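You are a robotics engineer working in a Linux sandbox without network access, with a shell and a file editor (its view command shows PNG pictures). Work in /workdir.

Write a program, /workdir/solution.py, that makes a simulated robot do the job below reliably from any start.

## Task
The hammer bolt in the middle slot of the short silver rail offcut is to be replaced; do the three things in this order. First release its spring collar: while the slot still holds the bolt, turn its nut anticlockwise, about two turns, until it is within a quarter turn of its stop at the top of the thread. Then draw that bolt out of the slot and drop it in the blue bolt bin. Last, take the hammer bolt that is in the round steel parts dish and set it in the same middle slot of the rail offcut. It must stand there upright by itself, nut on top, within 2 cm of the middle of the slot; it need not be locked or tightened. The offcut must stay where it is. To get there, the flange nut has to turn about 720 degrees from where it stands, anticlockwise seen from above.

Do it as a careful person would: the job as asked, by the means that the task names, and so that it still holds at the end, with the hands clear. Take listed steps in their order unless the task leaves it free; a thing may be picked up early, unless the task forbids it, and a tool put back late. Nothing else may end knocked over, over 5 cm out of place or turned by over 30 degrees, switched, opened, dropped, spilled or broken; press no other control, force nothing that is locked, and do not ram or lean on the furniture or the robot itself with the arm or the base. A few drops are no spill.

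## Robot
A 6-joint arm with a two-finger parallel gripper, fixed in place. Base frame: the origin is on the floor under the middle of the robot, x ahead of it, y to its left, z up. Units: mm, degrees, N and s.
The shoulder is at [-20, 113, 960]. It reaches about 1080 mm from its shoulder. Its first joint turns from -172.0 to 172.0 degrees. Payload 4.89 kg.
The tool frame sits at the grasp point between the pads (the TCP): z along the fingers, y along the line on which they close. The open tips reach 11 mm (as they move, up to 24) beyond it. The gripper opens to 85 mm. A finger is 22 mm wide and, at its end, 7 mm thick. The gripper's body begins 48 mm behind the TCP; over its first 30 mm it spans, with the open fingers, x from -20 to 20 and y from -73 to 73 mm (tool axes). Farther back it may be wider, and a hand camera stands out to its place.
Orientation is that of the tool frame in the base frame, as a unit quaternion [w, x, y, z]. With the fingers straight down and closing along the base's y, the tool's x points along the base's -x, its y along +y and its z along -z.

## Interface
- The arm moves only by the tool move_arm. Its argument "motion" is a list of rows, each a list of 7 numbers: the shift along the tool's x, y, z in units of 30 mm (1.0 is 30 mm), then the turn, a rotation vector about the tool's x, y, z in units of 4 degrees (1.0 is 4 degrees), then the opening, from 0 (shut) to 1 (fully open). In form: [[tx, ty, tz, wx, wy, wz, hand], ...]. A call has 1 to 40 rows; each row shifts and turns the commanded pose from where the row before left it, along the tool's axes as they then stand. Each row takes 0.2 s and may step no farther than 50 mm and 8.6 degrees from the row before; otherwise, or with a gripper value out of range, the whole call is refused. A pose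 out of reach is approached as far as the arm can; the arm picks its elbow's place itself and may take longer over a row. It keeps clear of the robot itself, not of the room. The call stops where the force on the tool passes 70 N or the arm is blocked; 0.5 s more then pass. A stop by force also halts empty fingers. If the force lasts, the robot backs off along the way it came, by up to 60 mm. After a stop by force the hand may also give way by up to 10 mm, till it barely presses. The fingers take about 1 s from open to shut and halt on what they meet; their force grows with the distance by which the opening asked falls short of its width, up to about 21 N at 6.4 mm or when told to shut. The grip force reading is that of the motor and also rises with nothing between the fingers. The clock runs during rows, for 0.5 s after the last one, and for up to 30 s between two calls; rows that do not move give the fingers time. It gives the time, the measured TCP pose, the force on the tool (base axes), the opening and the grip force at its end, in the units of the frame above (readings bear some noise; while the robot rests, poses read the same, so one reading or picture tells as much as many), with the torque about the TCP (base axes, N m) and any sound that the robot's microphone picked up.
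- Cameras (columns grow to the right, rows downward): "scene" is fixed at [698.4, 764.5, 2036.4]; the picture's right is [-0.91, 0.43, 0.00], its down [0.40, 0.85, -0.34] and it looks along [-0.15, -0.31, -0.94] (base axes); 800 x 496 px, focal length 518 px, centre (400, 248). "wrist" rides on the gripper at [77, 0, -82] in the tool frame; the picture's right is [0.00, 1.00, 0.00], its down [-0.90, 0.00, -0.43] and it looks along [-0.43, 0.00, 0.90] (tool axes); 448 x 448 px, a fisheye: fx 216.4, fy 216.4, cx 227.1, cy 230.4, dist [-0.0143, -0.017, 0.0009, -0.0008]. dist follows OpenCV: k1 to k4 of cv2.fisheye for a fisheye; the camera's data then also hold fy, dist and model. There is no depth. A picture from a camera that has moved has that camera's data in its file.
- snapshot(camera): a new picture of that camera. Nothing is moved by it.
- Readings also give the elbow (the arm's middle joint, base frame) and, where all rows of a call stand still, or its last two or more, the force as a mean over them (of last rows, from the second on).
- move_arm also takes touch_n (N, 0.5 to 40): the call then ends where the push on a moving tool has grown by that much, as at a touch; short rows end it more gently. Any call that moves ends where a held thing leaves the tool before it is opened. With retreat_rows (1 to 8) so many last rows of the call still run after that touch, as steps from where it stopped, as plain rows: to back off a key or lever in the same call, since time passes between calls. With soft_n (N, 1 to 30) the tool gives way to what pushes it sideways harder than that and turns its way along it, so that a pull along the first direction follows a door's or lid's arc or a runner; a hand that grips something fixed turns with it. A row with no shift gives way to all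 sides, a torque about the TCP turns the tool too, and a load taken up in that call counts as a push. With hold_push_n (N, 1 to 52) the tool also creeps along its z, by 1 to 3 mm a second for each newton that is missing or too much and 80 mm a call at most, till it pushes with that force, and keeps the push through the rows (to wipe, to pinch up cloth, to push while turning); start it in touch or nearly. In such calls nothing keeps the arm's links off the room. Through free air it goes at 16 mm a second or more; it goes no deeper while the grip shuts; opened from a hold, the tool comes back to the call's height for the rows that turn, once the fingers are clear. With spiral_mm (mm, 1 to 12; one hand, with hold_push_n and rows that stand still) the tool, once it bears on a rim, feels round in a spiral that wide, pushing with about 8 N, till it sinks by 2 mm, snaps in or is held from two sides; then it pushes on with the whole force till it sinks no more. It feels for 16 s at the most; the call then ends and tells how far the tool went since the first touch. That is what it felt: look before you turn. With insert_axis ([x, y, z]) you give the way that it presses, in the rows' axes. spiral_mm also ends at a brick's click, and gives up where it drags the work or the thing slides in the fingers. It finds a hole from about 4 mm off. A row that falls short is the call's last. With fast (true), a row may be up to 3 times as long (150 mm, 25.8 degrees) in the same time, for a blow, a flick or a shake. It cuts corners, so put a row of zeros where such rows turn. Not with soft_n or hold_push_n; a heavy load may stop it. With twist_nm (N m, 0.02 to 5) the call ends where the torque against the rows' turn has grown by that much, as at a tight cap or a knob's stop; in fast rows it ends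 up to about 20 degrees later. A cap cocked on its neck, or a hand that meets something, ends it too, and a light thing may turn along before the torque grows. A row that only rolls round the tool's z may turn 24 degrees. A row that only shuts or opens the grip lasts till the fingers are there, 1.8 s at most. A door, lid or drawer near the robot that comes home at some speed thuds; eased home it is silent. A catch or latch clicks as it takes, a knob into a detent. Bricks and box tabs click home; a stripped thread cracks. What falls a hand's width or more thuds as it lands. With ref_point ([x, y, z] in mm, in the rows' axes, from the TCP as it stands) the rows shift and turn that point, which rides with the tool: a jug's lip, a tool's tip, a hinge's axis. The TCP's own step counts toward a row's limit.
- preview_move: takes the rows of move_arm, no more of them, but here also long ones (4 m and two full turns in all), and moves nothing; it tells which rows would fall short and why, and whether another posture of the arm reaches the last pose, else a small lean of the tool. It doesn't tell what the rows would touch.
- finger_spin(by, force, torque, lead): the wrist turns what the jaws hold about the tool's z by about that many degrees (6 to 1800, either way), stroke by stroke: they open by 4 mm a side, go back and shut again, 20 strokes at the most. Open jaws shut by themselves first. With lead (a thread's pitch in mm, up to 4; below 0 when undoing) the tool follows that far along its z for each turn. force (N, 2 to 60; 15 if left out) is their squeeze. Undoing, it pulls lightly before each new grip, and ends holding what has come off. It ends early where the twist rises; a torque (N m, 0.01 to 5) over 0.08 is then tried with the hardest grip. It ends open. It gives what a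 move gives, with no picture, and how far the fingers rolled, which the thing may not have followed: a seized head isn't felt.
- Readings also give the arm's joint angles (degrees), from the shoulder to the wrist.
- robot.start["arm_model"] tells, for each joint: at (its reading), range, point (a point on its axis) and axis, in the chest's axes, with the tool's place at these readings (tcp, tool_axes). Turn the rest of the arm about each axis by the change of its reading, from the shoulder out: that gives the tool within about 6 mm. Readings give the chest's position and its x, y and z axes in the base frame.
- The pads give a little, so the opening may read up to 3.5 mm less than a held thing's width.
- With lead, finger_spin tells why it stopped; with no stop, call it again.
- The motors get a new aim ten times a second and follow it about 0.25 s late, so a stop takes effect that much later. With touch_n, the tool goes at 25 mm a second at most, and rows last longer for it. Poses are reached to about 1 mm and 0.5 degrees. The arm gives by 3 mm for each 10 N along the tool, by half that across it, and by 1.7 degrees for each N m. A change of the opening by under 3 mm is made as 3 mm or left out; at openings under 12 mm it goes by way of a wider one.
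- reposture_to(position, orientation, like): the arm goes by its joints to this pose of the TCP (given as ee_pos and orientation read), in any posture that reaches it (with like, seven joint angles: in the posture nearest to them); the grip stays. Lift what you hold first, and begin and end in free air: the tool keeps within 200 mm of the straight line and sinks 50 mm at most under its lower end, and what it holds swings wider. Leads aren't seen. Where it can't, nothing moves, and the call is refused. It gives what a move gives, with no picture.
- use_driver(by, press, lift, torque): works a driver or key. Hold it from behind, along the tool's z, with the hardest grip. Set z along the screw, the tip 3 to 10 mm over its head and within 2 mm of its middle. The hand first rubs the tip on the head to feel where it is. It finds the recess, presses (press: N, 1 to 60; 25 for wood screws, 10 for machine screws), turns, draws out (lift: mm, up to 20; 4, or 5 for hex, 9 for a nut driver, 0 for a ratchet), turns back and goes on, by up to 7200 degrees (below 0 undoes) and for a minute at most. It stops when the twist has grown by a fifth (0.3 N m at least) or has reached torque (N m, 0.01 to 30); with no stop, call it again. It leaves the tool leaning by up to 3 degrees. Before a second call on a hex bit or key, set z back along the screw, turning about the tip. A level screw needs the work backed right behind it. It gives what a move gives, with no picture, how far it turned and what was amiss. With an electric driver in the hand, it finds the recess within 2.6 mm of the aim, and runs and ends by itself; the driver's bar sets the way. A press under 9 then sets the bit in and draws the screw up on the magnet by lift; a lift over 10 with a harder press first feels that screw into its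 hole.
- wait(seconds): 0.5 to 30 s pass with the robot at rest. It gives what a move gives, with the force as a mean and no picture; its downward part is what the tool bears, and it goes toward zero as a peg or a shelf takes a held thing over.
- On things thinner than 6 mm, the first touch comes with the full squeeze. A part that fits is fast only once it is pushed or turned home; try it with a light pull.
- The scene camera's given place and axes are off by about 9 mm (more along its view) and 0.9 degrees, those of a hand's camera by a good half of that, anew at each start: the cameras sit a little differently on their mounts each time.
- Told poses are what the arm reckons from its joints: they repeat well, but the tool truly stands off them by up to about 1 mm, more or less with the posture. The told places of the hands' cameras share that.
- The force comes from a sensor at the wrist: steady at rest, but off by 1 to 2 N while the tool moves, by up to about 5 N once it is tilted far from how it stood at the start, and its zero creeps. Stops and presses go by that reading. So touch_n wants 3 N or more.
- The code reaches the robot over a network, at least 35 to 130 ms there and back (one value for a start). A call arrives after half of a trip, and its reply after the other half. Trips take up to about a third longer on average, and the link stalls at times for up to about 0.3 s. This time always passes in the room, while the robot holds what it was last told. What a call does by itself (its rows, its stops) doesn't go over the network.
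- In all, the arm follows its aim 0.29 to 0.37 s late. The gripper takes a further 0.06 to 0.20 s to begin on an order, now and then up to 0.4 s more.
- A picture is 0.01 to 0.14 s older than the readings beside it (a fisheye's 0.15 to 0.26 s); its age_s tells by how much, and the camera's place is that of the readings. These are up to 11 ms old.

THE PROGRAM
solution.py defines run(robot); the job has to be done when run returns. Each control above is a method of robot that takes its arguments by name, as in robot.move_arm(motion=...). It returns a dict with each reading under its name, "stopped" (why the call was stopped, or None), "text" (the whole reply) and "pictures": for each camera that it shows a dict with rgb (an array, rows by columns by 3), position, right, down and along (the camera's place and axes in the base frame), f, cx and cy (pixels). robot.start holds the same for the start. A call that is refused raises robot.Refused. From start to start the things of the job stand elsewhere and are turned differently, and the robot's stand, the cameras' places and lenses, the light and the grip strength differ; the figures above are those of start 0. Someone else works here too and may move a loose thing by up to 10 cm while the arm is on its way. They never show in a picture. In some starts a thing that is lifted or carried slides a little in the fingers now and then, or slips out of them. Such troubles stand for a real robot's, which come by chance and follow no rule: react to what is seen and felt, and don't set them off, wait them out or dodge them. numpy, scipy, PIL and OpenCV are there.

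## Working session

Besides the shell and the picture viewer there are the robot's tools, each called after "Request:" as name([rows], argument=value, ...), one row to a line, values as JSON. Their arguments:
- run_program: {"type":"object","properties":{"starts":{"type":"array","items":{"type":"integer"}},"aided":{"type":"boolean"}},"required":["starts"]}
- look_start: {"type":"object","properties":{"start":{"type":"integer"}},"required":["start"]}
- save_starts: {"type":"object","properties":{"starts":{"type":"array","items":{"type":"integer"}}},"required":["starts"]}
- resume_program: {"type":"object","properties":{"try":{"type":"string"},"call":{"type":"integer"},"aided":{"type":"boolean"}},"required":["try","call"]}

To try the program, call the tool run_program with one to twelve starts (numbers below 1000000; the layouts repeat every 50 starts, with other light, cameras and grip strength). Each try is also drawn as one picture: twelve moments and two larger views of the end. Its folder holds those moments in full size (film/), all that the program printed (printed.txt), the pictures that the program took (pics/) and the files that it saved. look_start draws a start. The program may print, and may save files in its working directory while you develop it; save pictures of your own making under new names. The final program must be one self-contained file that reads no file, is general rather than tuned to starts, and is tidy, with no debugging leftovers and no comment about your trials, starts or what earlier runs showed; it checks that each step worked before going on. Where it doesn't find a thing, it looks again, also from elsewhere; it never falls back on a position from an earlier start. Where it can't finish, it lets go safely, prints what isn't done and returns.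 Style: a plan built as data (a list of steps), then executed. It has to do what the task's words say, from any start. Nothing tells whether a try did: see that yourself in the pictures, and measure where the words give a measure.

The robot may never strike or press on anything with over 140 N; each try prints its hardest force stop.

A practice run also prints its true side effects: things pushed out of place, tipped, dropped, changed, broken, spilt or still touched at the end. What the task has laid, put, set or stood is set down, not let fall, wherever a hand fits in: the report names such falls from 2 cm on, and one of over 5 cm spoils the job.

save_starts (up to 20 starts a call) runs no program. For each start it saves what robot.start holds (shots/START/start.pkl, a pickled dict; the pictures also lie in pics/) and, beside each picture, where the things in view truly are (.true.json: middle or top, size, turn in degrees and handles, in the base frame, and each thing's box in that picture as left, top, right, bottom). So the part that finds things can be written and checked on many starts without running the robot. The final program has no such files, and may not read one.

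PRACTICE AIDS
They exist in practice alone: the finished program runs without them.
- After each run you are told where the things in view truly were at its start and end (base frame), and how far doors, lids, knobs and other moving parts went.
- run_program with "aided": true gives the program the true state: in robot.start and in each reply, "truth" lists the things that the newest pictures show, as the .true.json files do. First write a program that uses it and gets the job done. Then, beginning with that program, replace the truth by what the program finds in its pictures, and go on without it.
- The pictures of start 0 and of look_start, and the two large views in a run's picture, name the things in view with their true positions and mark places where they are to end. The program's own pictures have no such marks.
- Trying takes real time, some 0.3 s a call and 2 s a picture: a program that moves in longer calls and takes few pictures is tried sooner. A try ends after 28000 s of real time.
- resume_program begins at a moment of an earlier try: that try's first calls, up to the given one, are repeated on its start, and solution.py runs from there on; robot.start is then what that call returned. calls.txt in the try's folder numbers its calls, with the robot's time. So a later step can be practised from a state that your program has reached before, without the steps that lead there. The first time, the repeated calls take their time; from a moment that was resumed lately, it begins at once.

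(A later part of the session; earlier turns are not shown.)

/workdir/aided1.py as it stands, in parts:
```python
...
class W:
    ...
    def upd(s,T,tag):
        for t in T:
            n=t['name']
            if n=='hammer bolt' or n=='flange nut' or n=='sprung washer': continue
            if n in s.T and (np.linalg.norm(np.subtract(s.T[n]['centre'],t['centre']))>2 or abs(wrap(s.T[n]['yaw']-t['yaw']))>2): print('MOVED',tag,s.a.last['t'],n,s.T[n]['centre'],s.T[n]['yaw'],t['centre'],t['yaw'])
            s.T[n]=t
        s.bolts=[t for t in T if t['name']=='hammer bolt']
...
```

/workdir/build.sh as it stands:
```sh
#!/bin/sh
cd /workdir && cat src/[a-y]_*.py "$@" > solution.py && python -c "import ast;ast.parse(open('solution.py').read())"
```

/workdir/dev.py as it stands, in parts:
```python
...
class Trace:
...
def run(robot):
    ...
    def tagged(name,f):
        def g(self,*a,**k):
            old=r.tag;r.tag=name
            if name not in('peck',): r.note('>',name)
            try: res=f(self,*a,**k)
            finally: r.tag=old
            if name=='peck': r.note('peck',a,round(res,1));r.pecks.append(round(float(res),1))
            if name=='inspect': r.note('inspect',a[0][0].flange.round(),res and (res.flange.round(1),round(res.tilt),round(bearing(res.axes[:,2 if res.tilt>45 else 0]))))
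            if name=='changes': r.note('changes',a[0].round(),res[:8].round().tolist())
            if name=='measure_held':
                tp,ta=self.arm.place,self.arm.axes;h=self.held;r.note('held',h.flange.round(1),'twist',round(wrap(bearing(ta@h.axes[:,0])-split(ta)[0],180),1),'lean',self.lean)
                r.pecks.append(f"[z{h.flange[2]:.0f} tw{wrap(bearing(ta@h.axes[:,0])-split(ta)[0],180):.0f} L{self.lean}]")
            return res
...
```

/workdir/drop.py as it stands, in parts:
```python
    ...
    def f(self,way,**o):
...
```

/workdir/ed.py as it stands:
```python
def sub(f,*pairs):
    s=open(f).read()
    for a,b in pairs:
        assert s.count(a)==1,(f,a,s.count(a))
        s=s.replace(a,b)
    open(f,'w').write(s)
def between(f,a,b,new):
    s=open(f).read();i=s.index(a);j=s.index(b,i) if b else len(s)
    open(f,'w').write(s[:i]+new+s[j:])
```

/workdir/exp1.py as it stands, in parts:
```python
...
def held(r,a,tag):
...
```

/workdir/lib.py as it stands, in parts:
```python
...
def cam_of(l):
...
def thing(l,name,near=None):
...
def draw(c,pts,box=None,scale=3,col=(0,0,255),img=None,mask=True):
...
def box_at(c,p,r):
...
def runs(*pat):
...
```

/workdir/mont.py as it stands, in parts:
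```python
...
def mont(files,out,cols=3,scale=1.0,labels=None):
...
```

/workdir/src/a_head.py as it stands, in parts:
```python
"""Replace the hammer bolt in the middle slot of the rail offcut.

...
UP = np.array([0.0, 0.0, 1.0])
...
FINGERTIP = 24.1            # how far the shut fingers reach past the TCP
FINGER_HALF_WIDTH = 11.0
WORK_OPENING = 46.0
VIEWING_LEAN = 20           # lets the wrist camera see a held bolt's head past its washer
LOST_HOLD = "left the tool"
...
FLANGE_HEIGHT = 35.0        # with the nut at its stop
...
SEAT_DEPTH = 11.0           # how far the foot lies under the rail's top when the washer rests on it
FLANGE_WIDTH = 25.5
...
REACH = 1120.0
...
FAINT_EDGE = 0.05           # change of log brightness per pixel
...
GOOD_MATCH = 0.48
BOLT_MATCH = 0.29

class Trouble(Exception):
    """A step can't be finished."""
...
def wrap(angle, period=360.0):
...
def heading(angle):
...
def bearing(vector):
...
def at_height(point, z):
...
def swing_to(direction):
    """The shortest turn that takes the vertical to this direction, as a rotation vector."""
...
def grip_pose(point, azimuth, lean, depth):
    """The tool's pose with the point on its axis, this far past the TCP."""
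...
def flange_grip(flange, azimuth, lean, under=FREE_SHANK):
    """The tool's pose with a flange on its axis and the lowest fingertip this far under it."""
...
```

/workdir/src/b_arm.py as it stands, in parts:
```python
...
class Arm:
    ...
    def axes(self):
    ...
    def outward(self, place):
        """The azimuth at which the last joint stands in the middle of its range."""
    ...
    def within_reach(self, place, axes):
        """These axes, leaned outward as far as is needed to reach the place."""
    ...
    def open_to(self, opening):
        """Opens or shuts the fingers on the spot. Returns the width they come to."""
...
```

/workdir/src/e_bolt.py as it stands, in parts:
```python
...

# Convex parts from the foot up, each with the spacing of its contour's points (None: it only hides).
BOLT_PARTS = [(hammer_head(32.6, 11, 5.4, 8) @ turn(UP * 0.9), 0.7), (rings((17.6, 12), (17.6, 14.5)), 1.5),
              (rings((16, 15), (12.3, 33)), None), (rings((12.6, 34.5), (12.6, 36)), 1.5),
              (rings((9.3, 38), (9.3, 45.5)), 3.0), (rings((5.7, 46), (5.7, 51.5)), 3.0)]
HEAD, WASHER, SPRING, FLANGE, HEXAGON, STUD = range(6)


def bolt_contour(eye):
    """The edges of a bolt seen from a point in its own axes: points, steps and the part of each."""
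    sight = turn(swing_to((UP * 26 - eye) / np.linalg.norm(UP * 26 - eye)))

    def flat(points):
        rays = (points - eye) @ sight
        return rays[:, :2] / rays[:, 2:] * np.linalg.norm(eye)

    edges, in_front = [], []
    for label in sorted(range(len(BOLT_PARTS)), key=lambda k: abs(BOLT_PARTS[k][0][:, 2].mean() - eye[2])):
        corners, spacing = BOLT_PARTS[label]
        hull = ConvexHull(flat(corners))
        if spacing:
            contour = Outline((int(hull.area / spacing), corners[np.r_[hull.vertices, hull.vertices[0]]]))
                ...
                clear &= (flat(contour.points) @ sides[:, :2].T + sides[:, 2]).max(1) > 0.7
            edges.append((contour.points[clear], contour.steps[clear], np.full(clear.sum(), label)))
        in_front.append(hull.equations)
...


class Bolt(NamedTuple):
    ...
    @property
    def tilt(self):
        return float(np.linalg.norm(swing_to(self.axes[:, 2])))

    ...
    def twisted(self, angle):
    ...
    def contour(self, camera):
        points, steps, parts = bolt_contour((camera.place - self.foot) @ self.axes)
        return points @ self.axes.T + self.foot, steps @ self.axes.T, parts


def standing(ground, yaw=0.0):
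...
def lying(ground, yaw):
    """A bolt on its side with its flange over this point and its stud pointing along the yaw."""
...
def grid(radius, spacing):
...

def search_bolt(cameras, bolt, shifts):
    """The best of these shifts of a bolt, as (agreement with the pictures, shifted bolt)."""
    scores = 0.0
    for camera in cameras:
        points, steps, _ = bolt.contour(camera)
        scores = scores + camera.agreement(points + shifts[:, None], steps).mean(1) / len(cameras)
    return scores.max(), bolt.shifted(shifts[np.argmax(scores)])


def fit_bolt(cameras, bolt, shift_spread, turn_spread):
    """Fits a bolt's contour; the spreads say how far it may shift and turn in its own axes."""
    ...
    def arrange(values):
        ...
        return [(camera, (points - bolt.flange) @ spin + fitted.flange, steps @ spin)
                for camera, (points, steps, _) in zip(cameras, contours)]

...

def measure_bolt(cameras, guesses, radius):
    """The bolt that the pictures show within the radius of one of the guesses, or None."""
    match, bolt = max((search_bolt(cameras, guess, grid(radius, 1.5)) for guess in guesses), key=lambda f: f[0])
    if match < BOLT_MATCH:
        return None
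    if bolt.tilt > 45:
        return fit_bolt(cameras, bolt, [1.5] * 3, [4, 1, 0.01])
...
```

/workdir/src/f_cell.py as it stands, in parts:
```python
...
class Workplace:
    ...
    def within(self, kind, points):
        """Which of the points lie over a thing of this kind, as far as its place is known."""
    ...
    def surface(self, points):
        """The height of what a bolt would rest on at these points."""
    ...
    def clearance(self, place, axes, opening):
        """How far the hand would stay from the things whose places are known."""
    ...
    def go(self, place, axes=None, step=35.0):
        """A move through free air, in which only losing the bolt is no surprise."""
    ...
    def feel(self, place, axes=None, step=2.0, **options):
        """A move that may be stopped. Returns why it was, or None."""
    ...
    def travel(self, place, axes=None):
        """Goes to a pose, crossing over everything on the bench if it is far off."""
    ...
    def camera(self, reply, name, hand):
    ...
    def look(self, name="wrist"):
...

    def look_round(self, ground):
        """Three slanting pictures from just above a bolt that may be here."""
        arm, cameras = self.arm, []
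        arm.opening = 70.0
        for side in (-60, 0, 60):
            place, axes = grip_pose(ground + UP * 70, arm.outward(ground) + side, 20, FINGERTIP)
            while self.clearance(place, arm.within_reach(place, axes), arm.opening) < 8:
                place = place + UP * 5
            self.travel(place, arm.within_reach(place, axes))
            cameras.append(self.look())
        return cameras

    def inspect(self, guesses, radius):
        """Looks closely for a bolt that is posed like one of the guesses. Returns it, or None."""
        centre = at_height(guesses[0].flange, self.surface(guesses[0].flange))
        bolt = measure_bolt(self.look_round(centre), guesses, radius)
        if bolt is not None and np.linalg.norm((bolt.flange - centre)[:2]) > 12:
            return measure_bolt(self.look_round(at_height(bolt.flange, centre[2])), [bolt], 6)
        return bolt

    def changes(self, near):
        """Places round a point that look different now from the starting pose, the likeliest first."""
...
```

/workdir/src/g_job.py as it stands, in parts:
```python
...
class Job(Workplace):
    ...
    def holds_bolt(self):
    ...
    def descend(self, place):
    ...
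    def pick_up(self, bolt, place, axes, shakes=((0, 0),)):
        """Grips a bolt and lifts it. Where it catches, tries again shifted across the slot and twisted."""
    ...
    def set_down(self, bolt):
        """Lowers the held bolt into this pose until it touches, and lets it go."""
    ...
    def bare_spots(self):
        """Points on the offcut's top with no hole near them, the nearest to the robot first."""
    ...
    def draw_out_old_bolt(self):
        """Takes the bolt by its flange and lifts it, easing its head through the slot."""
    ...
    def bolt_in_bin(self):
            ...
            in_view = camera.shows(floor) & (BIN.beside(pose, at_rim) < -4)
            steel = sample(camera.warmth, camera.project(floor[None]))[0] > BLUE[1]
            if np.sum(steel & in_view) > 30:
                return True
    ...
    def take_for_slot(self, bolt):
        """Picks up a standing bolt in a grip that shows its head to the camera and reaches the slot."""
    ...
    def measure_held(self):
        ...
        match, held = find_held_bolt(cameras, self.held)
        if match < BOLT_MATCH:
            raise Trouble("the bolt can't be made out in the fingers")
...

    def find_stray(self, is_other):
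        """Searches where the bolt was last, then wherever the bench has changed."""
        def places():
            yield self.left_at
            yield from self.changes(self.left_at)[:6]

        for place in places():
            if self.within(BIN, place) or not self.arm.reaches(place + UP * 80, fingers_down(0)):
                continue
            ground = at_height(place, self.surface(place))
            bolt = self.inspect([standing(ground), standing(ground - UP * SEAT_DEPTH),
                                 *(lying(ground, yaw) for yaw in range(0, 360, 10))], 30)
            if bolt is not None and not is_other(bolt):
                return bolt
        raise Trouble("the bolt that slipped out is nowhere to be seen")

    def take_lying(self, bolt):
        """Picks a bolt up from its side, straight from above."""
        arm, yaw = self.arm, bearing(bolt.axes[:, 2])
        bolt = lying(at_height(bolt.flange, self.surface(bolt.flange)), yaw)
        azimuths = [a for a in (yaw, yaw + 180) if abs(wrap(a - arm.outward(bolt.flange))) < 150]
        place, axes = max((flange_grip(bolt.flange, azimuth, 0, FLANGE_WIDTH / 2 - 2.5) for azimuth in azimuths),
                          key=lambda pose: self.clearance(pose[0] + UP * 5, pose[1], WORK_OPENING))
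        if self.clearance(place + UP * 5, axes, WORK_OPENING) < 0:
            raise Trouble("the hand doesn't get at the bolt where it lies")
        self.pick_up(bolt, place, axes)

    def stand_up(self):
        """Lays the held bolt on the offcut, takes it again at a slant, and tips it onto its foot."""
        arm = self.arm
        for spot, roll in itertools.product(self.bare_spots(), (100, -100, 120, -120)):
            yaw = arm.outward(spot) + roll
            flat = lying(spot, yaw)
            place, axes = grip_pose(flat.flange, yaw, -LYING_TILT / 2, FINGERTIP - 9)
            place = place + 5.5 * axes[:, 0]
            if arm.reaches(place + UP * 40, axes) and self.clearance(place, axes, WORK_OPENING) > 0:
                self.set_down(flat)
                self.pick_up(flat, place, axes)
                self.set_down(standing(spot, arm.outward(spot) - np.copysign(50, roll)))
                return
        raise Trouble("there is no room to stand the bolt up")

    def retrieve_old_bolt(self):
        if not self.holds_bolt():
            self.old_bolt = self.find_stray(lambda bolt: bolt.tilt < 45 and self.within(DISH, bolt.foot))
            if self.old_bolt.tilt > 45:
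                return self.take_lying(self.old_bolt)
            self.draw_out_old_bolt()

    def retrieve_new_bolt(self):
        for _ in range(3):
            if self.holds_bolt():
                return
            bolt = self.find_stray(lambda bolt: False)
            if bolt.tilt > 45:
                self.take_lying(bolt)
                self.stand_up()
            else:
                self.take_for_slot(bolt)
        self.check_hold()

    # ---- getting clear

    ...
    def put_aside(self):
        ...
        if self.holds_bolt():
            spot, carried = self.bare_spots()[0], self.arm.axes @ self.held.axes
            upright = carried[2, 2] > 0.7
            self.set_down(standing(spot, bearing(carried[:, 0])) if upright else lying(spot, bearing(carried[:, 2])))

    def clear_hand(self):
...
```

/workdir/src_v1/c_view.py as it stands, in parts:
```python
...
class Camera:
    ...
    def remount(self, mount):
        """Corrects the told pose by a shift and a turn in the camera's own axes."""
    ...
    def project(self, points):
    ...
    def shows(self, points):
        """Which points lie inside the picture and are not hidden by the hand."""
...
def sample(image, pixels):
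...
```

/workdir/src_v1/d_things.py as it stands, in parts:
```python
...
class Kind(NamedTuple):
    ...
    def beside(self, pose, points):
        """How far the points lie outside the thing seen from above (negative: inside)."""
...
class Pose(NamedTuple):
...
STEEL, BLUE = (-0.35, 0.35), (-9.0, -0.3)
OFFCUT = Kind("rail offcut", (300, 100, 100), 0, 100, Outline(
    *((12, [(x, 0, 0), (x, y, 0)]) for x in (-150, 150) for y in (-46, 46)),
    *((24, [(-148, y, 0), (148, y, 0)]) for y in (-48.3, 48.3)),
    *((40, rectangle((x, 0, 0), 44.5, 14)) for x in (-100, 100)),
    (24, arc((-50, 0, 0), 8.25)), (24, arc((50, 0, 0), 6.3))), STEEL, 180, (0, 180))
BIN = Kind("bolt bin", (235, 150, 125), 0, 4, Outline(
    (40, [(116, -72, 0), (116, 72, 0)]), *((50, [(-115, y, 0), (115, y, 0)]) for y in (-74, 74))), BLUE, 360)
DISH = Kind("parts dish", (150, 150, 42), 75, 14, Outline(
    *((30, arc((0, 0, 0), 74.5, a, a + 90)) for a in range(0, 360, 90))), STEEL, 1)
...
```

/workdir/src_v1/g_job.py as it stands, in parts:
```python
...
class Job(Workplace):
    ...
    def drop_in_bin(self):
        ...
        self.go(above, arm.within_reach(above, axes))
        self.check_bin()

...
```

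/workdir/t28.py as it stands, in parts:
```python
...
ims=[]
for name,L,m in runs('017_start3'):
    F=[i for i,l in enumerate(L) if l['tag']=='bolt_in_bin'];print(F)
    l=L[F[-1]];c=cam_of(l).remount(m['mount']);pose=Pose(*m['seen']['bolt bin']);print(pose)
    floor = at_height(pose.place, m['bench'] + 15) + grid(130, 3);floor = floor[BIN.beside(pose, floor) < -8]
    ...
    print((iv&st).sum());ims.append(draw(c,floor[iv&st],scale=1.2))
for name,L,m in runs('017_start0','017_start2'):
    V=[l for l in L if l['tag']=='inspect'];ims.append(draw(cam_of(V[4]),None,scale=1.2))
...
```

View /workdir/v/a.png

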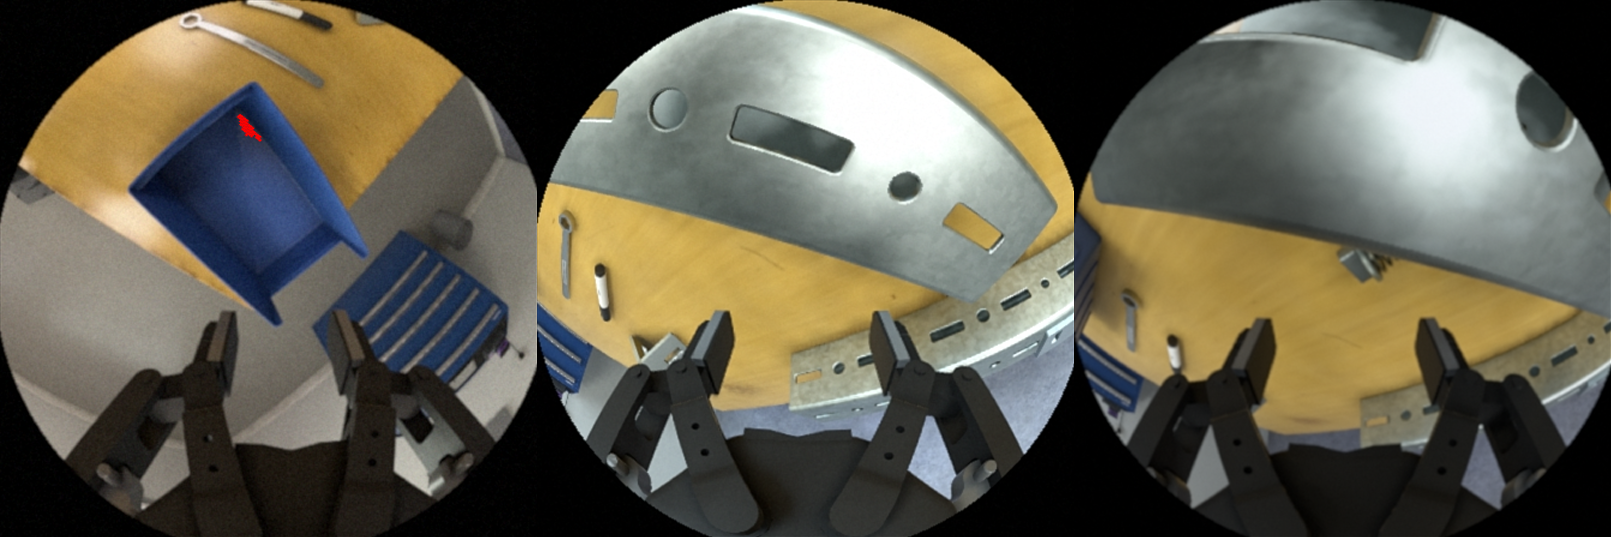

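```bash
cd /workdir && cat > t29.py <<'E'
from lib import *
for name,L,m in runs('015_*','016_*','017_*'):
    o=[]
    for l in [l for l in L if l['tag'] in('check_bin','bolt_in_bin')][:3]:
        c=cam_of(l).remount(m['mount']);pose=Pose(*m['seen']['bolt bin'])
        floor = at_height(pose.place, m['bench'] + 15) + grid(130, 3);floor = floor[BIN.beside(pose, floor) < -8]
        at_rim = floor + (c.place - floor) * (pose.place - floor)[:, 2:] / (c.place - floor)[:, 2:]
        iv = c.shows(floor) & (BIN.beside(pose, at_rim) < -4);px=c.project(floor[None]);w=sample(c.warmth,px)[0]
        e=sample(np.hypot(*np.gradient(c.tones.mean(-1))).astype('f'),px)[0]
        o.append(f"{(iv&(w>-.3)).sum()}/{(iv&(w>-.3)&(e>.06)).sum()}/{(iv&(w>-.45)&(e>.1)).sum()} med{np.median(w[iv]):.2f}")
    print(name,*o,sep=' | ')
ims=[]
for name,L,m in runs('017_start0','017_start3'):
    V=[l for l in L if l['tag']=='inspect']
    for k in range(0,len(V),3):
        C=[cam_of(l).remount(m['mount']) for l in V[k:k+3]];tb=thing(V[k],'hammer bolt',V[k]['state']['ee_pos'])
        if not tb or tb['tilt']<45 or np.linalg.norm(np.subtract(tb['centre'],V[k]['state']['ee_pos'])[:2])>50: continue
        tn=thing(V[k],'flange nut',tb['centre']);yaw=bearing(np.subtract(tn['centre'],tb['centre']));g=at_height(np.array(tb['centre'])+9*heading(yaw),850)
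        sc=[[search_bolt([c],lying(g,yaw).twisted(t),grid(3,.5))[0].round(2) for t in range(0,180,30)] for c in C]
        best=max((search_bolt(C,lying(g,y),grid(20,1.5)) for y in range(0,360,10)),key=lambda f:f[0])
        print(name,k,round(yaw),np.array(sc).tolist(),best[0].round(2),(best[1].flange-g).round(),round(bearing(best[1].axes[:,2])))
        ims+=[draw(c,lying(g,yaw).contour(c)[0],box_at(c,g+UP*10,50),scale=4) for c in C]
        break
mont(ims,'v/a.png',3)
E
python t29.py
```

```text
015_start0 | 118/91/63 med-0.75
015_start1 | 121/92/68 med-0.66
015_start8 | 80/75/80 med-0.62
016_start10 | 121/102/90 med-0.59
016_start12 | 118/89/93 med-0.68
016_start14 | 114/71/69 med-0.61
016_start17 | 50/48/57 med-0.72
016_start24 | 151/111/101 med-0.65
016_start25 | 92/56/48 med-0.68
016_start36 | 55/48/58 med-0.63
016_start39 | 121/94/67 med-0.65
016_start5 | 119/72/41 med-0.69
016_start7 | 137/107/93 med-0.58
017_start0 | 0/0/0 med-0.77 | 0/0/0 med-0.75 | 0/0/0 med-0.69
017_start2 | 0/0/0 med-0.68 | 3/0/0 med-0.61 | 0/0/0 med-0.60
017_start3 | 0/0/0 med-0.61 | 0/0/0 med-0.60 | 44/1/7 med-0.57
017_start0 0 -163 [[0.19, 0.22, 0.39, 0.48, 0.32, 0.21], [0.19, 0.28, 0.45, 0.48, 0.28, 0.21], [0.33, 0.31, 0.38, 0.46, 0.31, 0.12]] 0.2 [ 1. -0. 13.] -160
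017_start3 9 30 [[0.33, 0.28, 0.1, 0.11, 0.12, 0.18], [0.44, 0.19, 0.22, 0.2, 0.18, 0.24], [0.3, 0.2, 0.22, 0.18, 0.18, 0.22]] 0.33 [ 1. -0. 13.] 30
```

View /workdir/v/a.png

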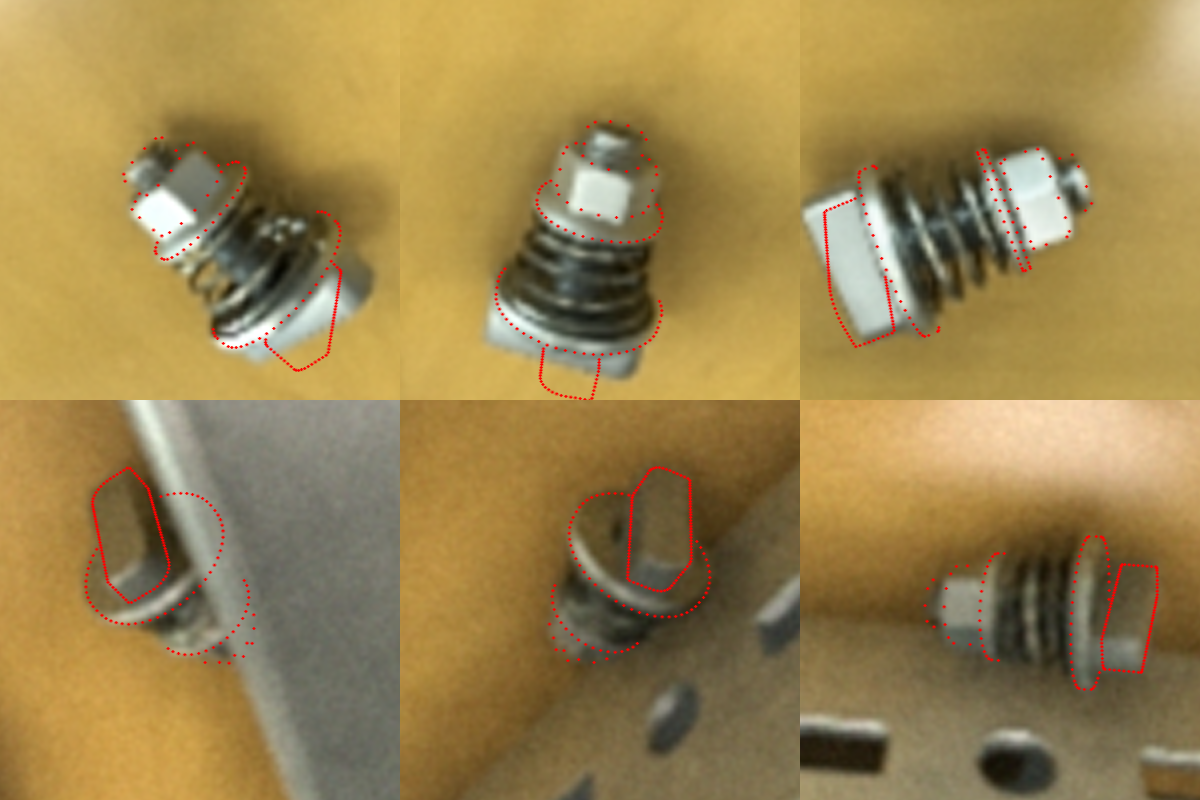

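```bash
cd /workdir && python - <<'E'
from ed import *
between('src/e_bolt.py',"def measure_bolt","    if match < BOLT_MATCH",'''def measure_bolt(cameras, guesses, radius):
    """The bolt that the pictures show within the radius of one of the guesses, or None."""
    rough = sorted((search_bolt(cameras, guess, grid(radius, 1.5)) for guess in guesses), key=lambda f: -f[0])
    match, bolt = max((search_bolt(cameras, bolt.twisted(twist), grid(2, 1.0))
                       for _, bolt in rough[:5] for twist in range(0, 180, 15)), key=lambda f: f[0])
''')
sub('src/e_bolt.py',("    if bolt.tilt > 45:\n        return fit_bolt(cameras, bolt, [1.5] * 3, [4, 1, 0.01])","    if not bolt.upright:\n        return fit_bolt(cameras, bolt, [1.5] * 3, [3, 3, 5])"),
('''    def tilt(self):
        return float(np.linalg.norm(swing_to(self.axes[:, 2])))''','''    def upright(self):
        return self.axes[2, 2] > 0.7'''))
between('src/f_cell.py',"    def look_round","    def inspect",'''    def look_round(self, ground):
        """Three slanting pictures from just above a bolt that may be here, from sides that aren't blocked."""
        arm, views, cameras = self.arm, [], []
        arm.opening = 70.0
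        for side in (0, -60, 60, -100, 100, -140, 140):
            place, axes = grip_pose(ground + UP * 70, arm.outward(ground) + side, 20, FINGERTIP)
            while self.clearance(place, arm.within_reach(place, axes), arm.opening) < 8:
                place = place + UP * 5
            axes = arm.within_reach(place, axes)
            sight = np.linspace(ground + UP * 5, place + axes @ WRIST_EYE, 40)
            blocked = any(np.any(self.within(kind, sight) & (sight[:, 2] < self.bench + kind.height))
                          for kind in (OFFCUT, BIN))
            views.append((blocked, abs(side), side, place, axes))
        for *_, place, axes in sorted(sorted(views)[:3], key=lambda view: view[2]):
            self.travel(place, axes)
            cameras.append(self.look())
        return cameras

''')
sub('src/a_head.py',("WORK_OPENING = 46.0\n","WRIST_EYE = np.array([77.0, 0.0, -82.0])\nWORK_OPENING = 46.0\n"))
sub('src/g_job.py',('''            steel = sample(camera.warmth, camera.project(floor[None]))[0] > BLUE[1]
            if np.sum(steel & in_view) > 30:''','''            pixels = camera.project(floor[None])
            steel = sample(camera.warmth, pixels) > BLUE[1]
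            sharp = sample(np.hypot(*np.gradient(camera.tones.mean(-1))), pixels) > FAINT_EDGE
            if np.sum(in_view & steel & sharp) > 20:'''),
("""            spot, carried = self.bare_spots()[0], self.arm.axes @ self.held.axes
            upright = carried[2, 2] > 0.7
            self.set_down(standing(spot, bearing(carried[:, 0])) if upright else lying(spot, bearing(carried[:, 2])))
""","""            spot, bolt = self.bare_spots()[0], self.held._replace(axes=self.arm.axes @ self.held.axes)
            self.set_down(bolt._replace(flange=spot + UP * (FLANGE_HEIGHT if bolt.upright else FLANGE_WIDTH / 2)))
"""))
between('src/g_job.py',"    def find_stray","    def stand_up",'''    def find_stray(self, is_other):
        """Searches where the bolt was last, then wherever the bench has changed."""
        def places():
            yield self.left_at
            yield from self.changes(self.left_at)[:6]

        for place in places():
            if self.within(BIN, place) or np.linalg.norm((place - self.arm.column)[:2]) > REACH - 150:
                continue
            ground = at_height(place, self.surface(place))
            bolt = self.inspect([standing(ground), standing(ground - UP * SEAT_DEPTH),
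                                 *(lying(ground, yaw).twisted(5 * yaw) for yaw in range(0, 360, 8))], 40)
            if bolt is not None and not is_other(bolt):
                self.left_at = bolt.flange
                return bolt
        raise Trouble("the bolt that slipped out is nowhere to be seen")

    def reach_stray(self, is_other=lambda bolt: False):
        """Finds the bolt, and moves it out first if it is too near the offcut or the bin to be gripped."""
        arm, bolt, opening = self.arm, self.find_stray(is_other), 66.0
        if self.within(OFFCUT, bolt.flange) or min(self.clearance(*pose, WORK_OPENING) for pose in (
                flange_grip(bolt.flange, bearing(bolt.axes[:, 0 if bolt.upright else 2]) + half_turn, 0, 0)
                for half_turn in (0, 180))) > 8:
            return bolt
        middle = bolt.flange if bolt.upright else at_height(bolt.flange - 9 * bolt.axes[:, 2], bolt.flange[2])
        place, axes = max((flange_grip(middle, arm.outward(middle) + roll, lean, 10)
                           for roll in range(-140, 141, 10) for lean in (-18, 12)),
                          key=lambda pose: self.clearance(*pose, opening))
        if self.clearance(place, axes, opening) < 0:
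            return bolt
        arm.opening = opening
        self.travel(place + UP * 40, axes)
        self.descend(place)
        arm.open_to(0.0)
        self.feel(place - 80 * heading(bearing(axes[:, 2])) + UP, step=5.0, touch_n=8)
        arm.open_to(opening)
        self.left_at = arm.place
        self.go(arm.aim + UP * 50)
        return self.find_stray(is_other)

    def take_lying(self, bolt):
        """Picks a bolt up from its side, straight from above."""
        arm, yaw = self.arm, bearing(bolt.axes[:, 2])
        bolt = lying(at_height(bolt.flange, self.surface(bolt.flange)), yaw)
        azimuths = [a for a in (yaw, yaw + 180) if abs(wrap(a - arm.outward(bolt.flange))) < 150]
        place, axes = max((flange_grip(bolt.flange, azimuth, 0, FLANGE_WIDTH / 2 - 2.5) for azimuth in azimuths),
                          key=lambda pose: self.clearance(*pose, WORK_OPENING))
        if self.clearance(place, axes, WORK_OPENING) < 0:
            raise Trouble("the hand doesn't get at the bolt where it lies")
        self.pick_up(bolt, place, axes)

''')
between('src/g_job.py',"    def retrieve_old_bolt","    # ---- getting clear",'''    def retrieve_old_bolt(self):
        if not self.holds_bolt():
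            self.old_bolt = self.reach_stray(lambda bolt: bolt.upright and self.within(DISH, bolt.foot))
            if self.old_bolt.upright:
                self.draw_out_old_bolt()
            else:
                self.take_lying(self.old_bolt)

    def retrieve_new_bolt(self):
        if not self.holds_bolt():
            bolt = self.reach_stray()
            if not bolt.upright:
                self.take_lying(bolt)
                self.stand_up()
                bolt = self.reach_stray()
            if not bolt.upright:
                raise Trouble("the bolt fell over again")
            self.take_for_slot(bolt)

''')
sub('src/g_job.py',("lying(ground, yaw).twisted(5 * yaw) for yaw in range(0, 360, 8))","lying(ground, yaw).twisted(twist) for yaw in range(0, 360, 12)\n                                   for twist in (30, 120))"))
sub('dev.py',("round(res.tilt),round(bearing(res.axes[:,2 if res.tilt>45 else 0]))","res.upright,round(bearing(res.axes[:,0 if res.upright else 2]))"))
E
./build.sh dev.py drop.py && cat > t30.py <<'E'
from lib import *
for name,L,m in runs('017_*'):
    V=[l for l in L if l['tag']=='inspect'];o=[]
    for k in range(0,min(len(V),15),3):
        C=[cam_of(l).remount(m['mount']) for l in V[k:k+3]];tp,ta,_=C[1].hand;g=tp+FINGERTIP*ta[:,2];g[2]=850 if g[2]<1010 and not(name[-1]=='3' and k==0) else 950
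        G=[standing(g),standing(g-UP*11),*(lying(g,y).twisted(t) for y in range(0,360,12) for t in (30,120))]
        t0=time.time();rough = sorted((search_bolt(C, guess, grid(40, 1.5)) for guess in G), key=lambda f: -f[0])
        match, bolt = max((search_bolt(C, bolt.twisted(twist), grid(2, 1.0)) for _, bolt in rough[:5] for twist in range(0, 180, 15)), key=lambda f: f[0])
        o.append(f'{rough[0][0]:.2f}/{match:.2f} {bolt.flange.round()}')
    print(name,*o,round(time.time()-t0,1))
E
python t30.py
```

```text
Still running in the background as job /tmp/bash_jobs.1000/eeb90e8998da (pid 4077).
```

```bash
kill -- -$(cat /tmp/bash_jobs.1000/eeb90e8998da/pid); cat /tmp/bash_jobs.1000/eeb90e8998da/stdout; cd /workdir; nproc; uptime; python - <<'E'
from ed import *
sub('src/e_bolt.py',("def search_bolt(cameras, bolt, shifts):","def search_bolt(cameras, bolt, shifts, thinning=1):"),
("""        points, steps, _ = bolt.contour(camera)
        scores""","""        points, steps = (column[::thinning] for column in bolt.contour(camera))
        scores"""),
("points, steps, parts = bolt_contour(","points, steps = bolt_contour("),("steps @ self.axes.T, parts","steps @ self.axes.T"),
("(points, steps, _) in zip(cameras, contours)","(points, steps) in zip(cameras, contours)"),
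("contour.steps[clear], np.full(clear.sum(), label))","contour.steps[clear])"),
("points, steps and the part of each.","points, each with a step along its edge."),
("""    for label in sorted(range(len(BOLT_PARTS)), key=lambda k: abs(BOLT_PARTS[k][0][:, 2].mean() - eye[2])):
        corners, spacing = BOLT_PARTS[label]
""","""    for corners, spacing in sorted(BOLT_PARTS, key=lambda part: abs(part[0][:, 2].mean() - eye[2])):
"""),
("HEAD, WASHER, SPRING, FLANGE, HEXAGON, STUD = range(6)\n",""),
("# Convex parts from the foot up, each with the spacing of its contour's points (None: it only hides).","# Head, washer, spring, flange, hexagon and stud, each with the spacing of its contour's points (None: it only hides)."),
("search_bolt(cameras, guess, grid(radius, 1.5)) for","search_bolt(cameras, guess, grid(radius, 2.0), 4) for"),
("bolt.twisted(twist), grid(2, 1.0))","bolt.twisted(twist), grid(3, 1.0), 2)"),("rough[:5]","rough[:6]"))
sub('t30.py',("grid(40, 1.5))","grid(40, 2.0),4)"),("grid(2, 1.0))","grid(3, 1.0),2)"),("rough[:5]","rough[:6]"),("min(len(V),15)","min(len(V),12)"))
E
timeout 400 python t30.py
```

```text
2
 15:29:15 up  2:49,  0 users,  load average: 1.51, 1.16, 0.96
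017_start0 0.34/0.44 [628. 493. 863.] 0.15/0.16 [434. 756. 863.] 0.17/0.21 [358. 716. 963.] 0.33/0.45 [628. 493. 863.] 7.5
017_start2 0.13/0.16 [440. 599. 863.] 0.30/0.40 [377. 727. 863.] 0.20/0.20 [268. 681. 963.] 0.17/0.22 [282. 773. 863.] 7.7
017_start3 0.14/0.13 [357. 437. 963.] 0.18/0.18 [323. 638. 963.] 0.16/0.16 [378. 497. 863.] 0.24/0.32 [295. 589. 863.] 9.0
```

```bash
cd /workdir && sed -i 's/^BOLT_MATCH = 0.29/BOLT_MATCH = 0.28/' src/a_head.py && ./build.sh dev.py drop.py && grep -c "def reach_stray" solution.py
```

```text
1
```

Request:
run_program(starts=[0,2,3], aided=true)

```text
start 0: the program ran to its end; ended at 538 s after 219 calls; force stops 0; side effects: none; picture: runs/018_start0/film.png
truly, at the start (base frame, mm): flange nut middle [376.0, 723.0, 975.0], turned to 720.0 degrees (shut 0.0, open 3703.0); hammer bolt middle [376.0, 723.0, 965.0], turned 125.0 degrees; bolt bin middle [878.0, 432.0, 912.0], turned -64.0 degrees; rail offcut middle [376.0, 723.0, 900.0], turned 125.0 degrees
truly, at the end (base frame, mm): flange nut middle [652.0, 498.0, 883.0], turned to 0.0 degrees (shut 0.0, open 3703.0); hammer bolt middle [660.0, 501.0, 873.0], turned 106.0 degrees; bolt bin middle [878.0, 432.0, 912.0], turned -64.0 degrees; rail offcut middle [376.0, 723.0, 900.0], turned 125.0 degrees; sprung washer middle [668.0, 503.0, 865.0], slid to -0.0 (shut 0.0, open 18.0); ring spanner middle [753.0, 646.0, 854.0], turned 12.0 degrees; marker pen middle [740.0, 730.0, 859.0], turned 25.0 degrees
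truly, parts that move: flange nut turns from 0 (shut) to 3703 (open) degrees: 720 at the start, 0 to 720 on the way, 0 at the end; flange nut turns from 0 (shut) to 3703 (open) degrees: 720 at the start, 720 to 720 on the way, 720 at the end; sprung washer slides from 0 (shut) to 18 (open) mm: -0 at the start, -0 to -0 on the way, -0 at the end; flange nut turns from 0 (shut) to 3703 (open) degrees: 0 at the start, 0 to 0 on the way, 0 at the end; flange nut turns from 0 (shut) to 3703 (open) degrees: 720 at the start, 720 to 720 on the way, 720 at the end; flange nut turns from 0 (shut) to 3703 (open) degrees: 611.4 at the start, 611.4 to 611.4 on the way, 611.4 at the end; flange nut turns from 0 (shut) to 3703 (open) degrees: 491.6 at the start, 371.8 to 491.6 on the way, 371.8 at the end; flange nut turns from 0 (shut) to 3703 (open) degrees: 491.5 at the start, 371.6 to 491.5 on the way, 371.6 at the end
Trouble: the bolt slipped out of the fingers.
Trouble: the bolt that slipped out is nowhere to be seen.
Trouble: the bolt that slipped out is nowhere to be seen.
Trouble: the bolt that slipped out is nowhere to be seen.
Not done: drop the old bolt in the bin; take the new bolt from the dish; set the new bolt in the middle slot; take the hand clear.
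turned 726 calls 219 t 538.2

start 2: the program ran to its end; ended at 586 s after 261 calls; force stops 0; side effects: parts dish was pushed out of place; picture: runs/018_start2/film.png
truly, at the start (base frame, mm): flange nut middle [280.0, 691.0, 975.0], turned to 720.0 degrees (shut 0.0, open 3703.0); hammer bolt middle [280.0, 691.0, 965.0], turned 128.0 degrees; bolt bin middle [705.0, 491.0, 912.0], turned -90.0 degrees; rail offcut middle [280.0, 691.0, 900.0], turned 128.0 degrees
truly, at the end (base frame, mm): flange nut middle [652.0, 515.0, 866.0], turned to 2.4 degrees (shut 0.0, open 3703.0); hammer bolt middle [665.0, 518.0, 869.0], turned 100.0 degrees; bolt bin middle [705.0, 491.0, 913.0], turned -90.0 degrees; hammer bolt middle [281.0, 690.0, 965.0], turned 127.0 degrees; rail offcut middle [279.0, 692.0, 900.0], turned 128.0 degrees; flange nut middle [281.0, 690.0, 979.0], turned to 0.2 degrees (shut 0.0, open 3703.0); sprung washer middle [281.0, 690.0, 953.0], slid to -0.0 (shut 0.0, open 18.0); steel parts dish middle [385.0, 482.0, 871.0], turned -1.0 degrees; slotted rail middle [291.0, 1050.0, 900.0], turned 0.0 degrees
truly, parts that move: flange nut turns from 0 (shut) to 3703 (open) degrees: 720 at the start, -0 to 720 on the way, -0 at the end; flange nut turns from 0 (shut) to 3703 (open) degrees: 720 at the start, 720 to 720 on the way, 720 at the end; sprung washer slides from 0 (shut) to 18 (open) mm: -0 at the start, -0 to 5.6 on the way, -0 at the end; flange nut turns from 0 (shut) to 3703 (open) degrees: 0 at the start, 0 to 0 on the way, -0 at the end; flange nut turns from 0 (shut) to 3703 (open) degrees: 720 at the start, 609.5 to 720 on the way, 609.5 at the end; flange nut turns from 0 (shut) to 3703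 (open) degrees: 609.8 at the start, 609.8 to 609.8 on the way, 609.8 at the end; flange nut turns from 0 (shut) to 3703 (open) degrees: 609.7 at the start, 609.7 to 609.7 on the way, 609.7 at the end; flange nut turns from 0 (shut) to 3703 (open) degrees: 490.4 at the start, 370.3 to 490.4 on the way, 370.3 at the end
Trouble: the bolt slipped out of the fingers.
Trouble: the arm can't reach a pose.
Trouble: the bolt slipped out of the fingers.
Trouble: the fingers missed the bolt's flange.
The bolt is replaced.
turned 725 [z14 tw3 L20] 0.7 0.8 11.6 calls 261 t 585.9

start 3: the program ran to its end; ended at 760 s after 320 calls; force stops 0; side effects: bolt was dropped, not set down; picture: runs/018_start3/film.png
truly, at the start (base frame, mm): flange nut middle [320.0, 661.0, 975.0], turned to 720.0 degrees (shut 0.0, open 3703.0); hammer bolt middle [320.0, 661.0, 965.0], turned 17.0 degrees; bolt bin middle [842.0, 470.0, 912.0], turned 78.0 degrees; hammer bolt middle [370.0, 440.0, 890.0], turned 0.0 degrees; rail offcut middle [320.0, 661.0, 900.0], turned 17.0 degrees; flange nut middle [370.0, 440.0, 904.0], turned to 0.0 degrees (shut 0.0, open 3703.0)
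truly, at the end (base frame, mm): flange nut middle [934.0, 487.0, 866.0], turned to 0.0 degrees (shut 0.0, open 3703.0); hammer bolt middle [934.0, 473.0, 869.0], turned 14.0 degrees; bolt bin middle [842.0, 470.0, 912.0], turned 78.0 degrees; hammer bolt middle [336.0, 596.0, 865.0], turned -61.0 degrees; rail offcut middle [320.0, 661.0, 900.0], turned 17.0 degrees; sprung washer middle [326.0, 592.0, 867.0], slid to -0.0 (shut 0.0, open 18.0); flange nut middle [349.0, 601.0, 862.0], turned to -0.0 degrees (shut 0.0, open 3703.0); steel parts dish middle [370.0, 438.0, 871.0], turned 0.0 degrees
truly, parts that move: flange nut turns from 0 (shut) to 3703 (open) degrees: 720 at the start, 720 to 720 on the way, 720 at the end; flange nut turns from 0 (shut) to 3703 (open) degrees: 0 at the start, 0 to 0 on the way, 0 at the end; sprung washer slides from 0 (shut) to 18 (open) mm: -0 at the start, -0 to -0 on the way, -0 at the end; flange nut turns from 0 (shut) to 3703 (open) degrees: 720 at the start, 720 to 720 on the way, 720 at the end; flange nut turns from 0 (shut) to 3703 (open) degrees: 623.3 at the start, 623.2 to 623.3 on the way, 623.2 at the end; flange nut turns from 0 (shut) to 3703 (open) degrees: 503.5 at the start, 383.6 to 503.5 on the way, 383.6 at the end; flange nut turns from 0 (shut) to 3703 (open) degrees: 263.7 at the start, 143.7 to 263.7 on the way, 143.7 at the end; flange nut turns from 0 (shut) to 3703 (open) degrees: 24.1 at the start, -0 to 24.1 on the way, 0 at the end
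Trouble: the bolt slipped out of the fingers.
Trouble: the bolt slipped out of the fingers.
Trouble: the bolt that slipped out is nowhere to be seen.
Trouble: the bolt that slipped out is nowhere to be seen.
Trouble: the bolt that slipped out is nowhere to be seen.
Not done: set the new bolt in the middle slot; take the hand clear.
turned 725 calls 320 t 760.4
```

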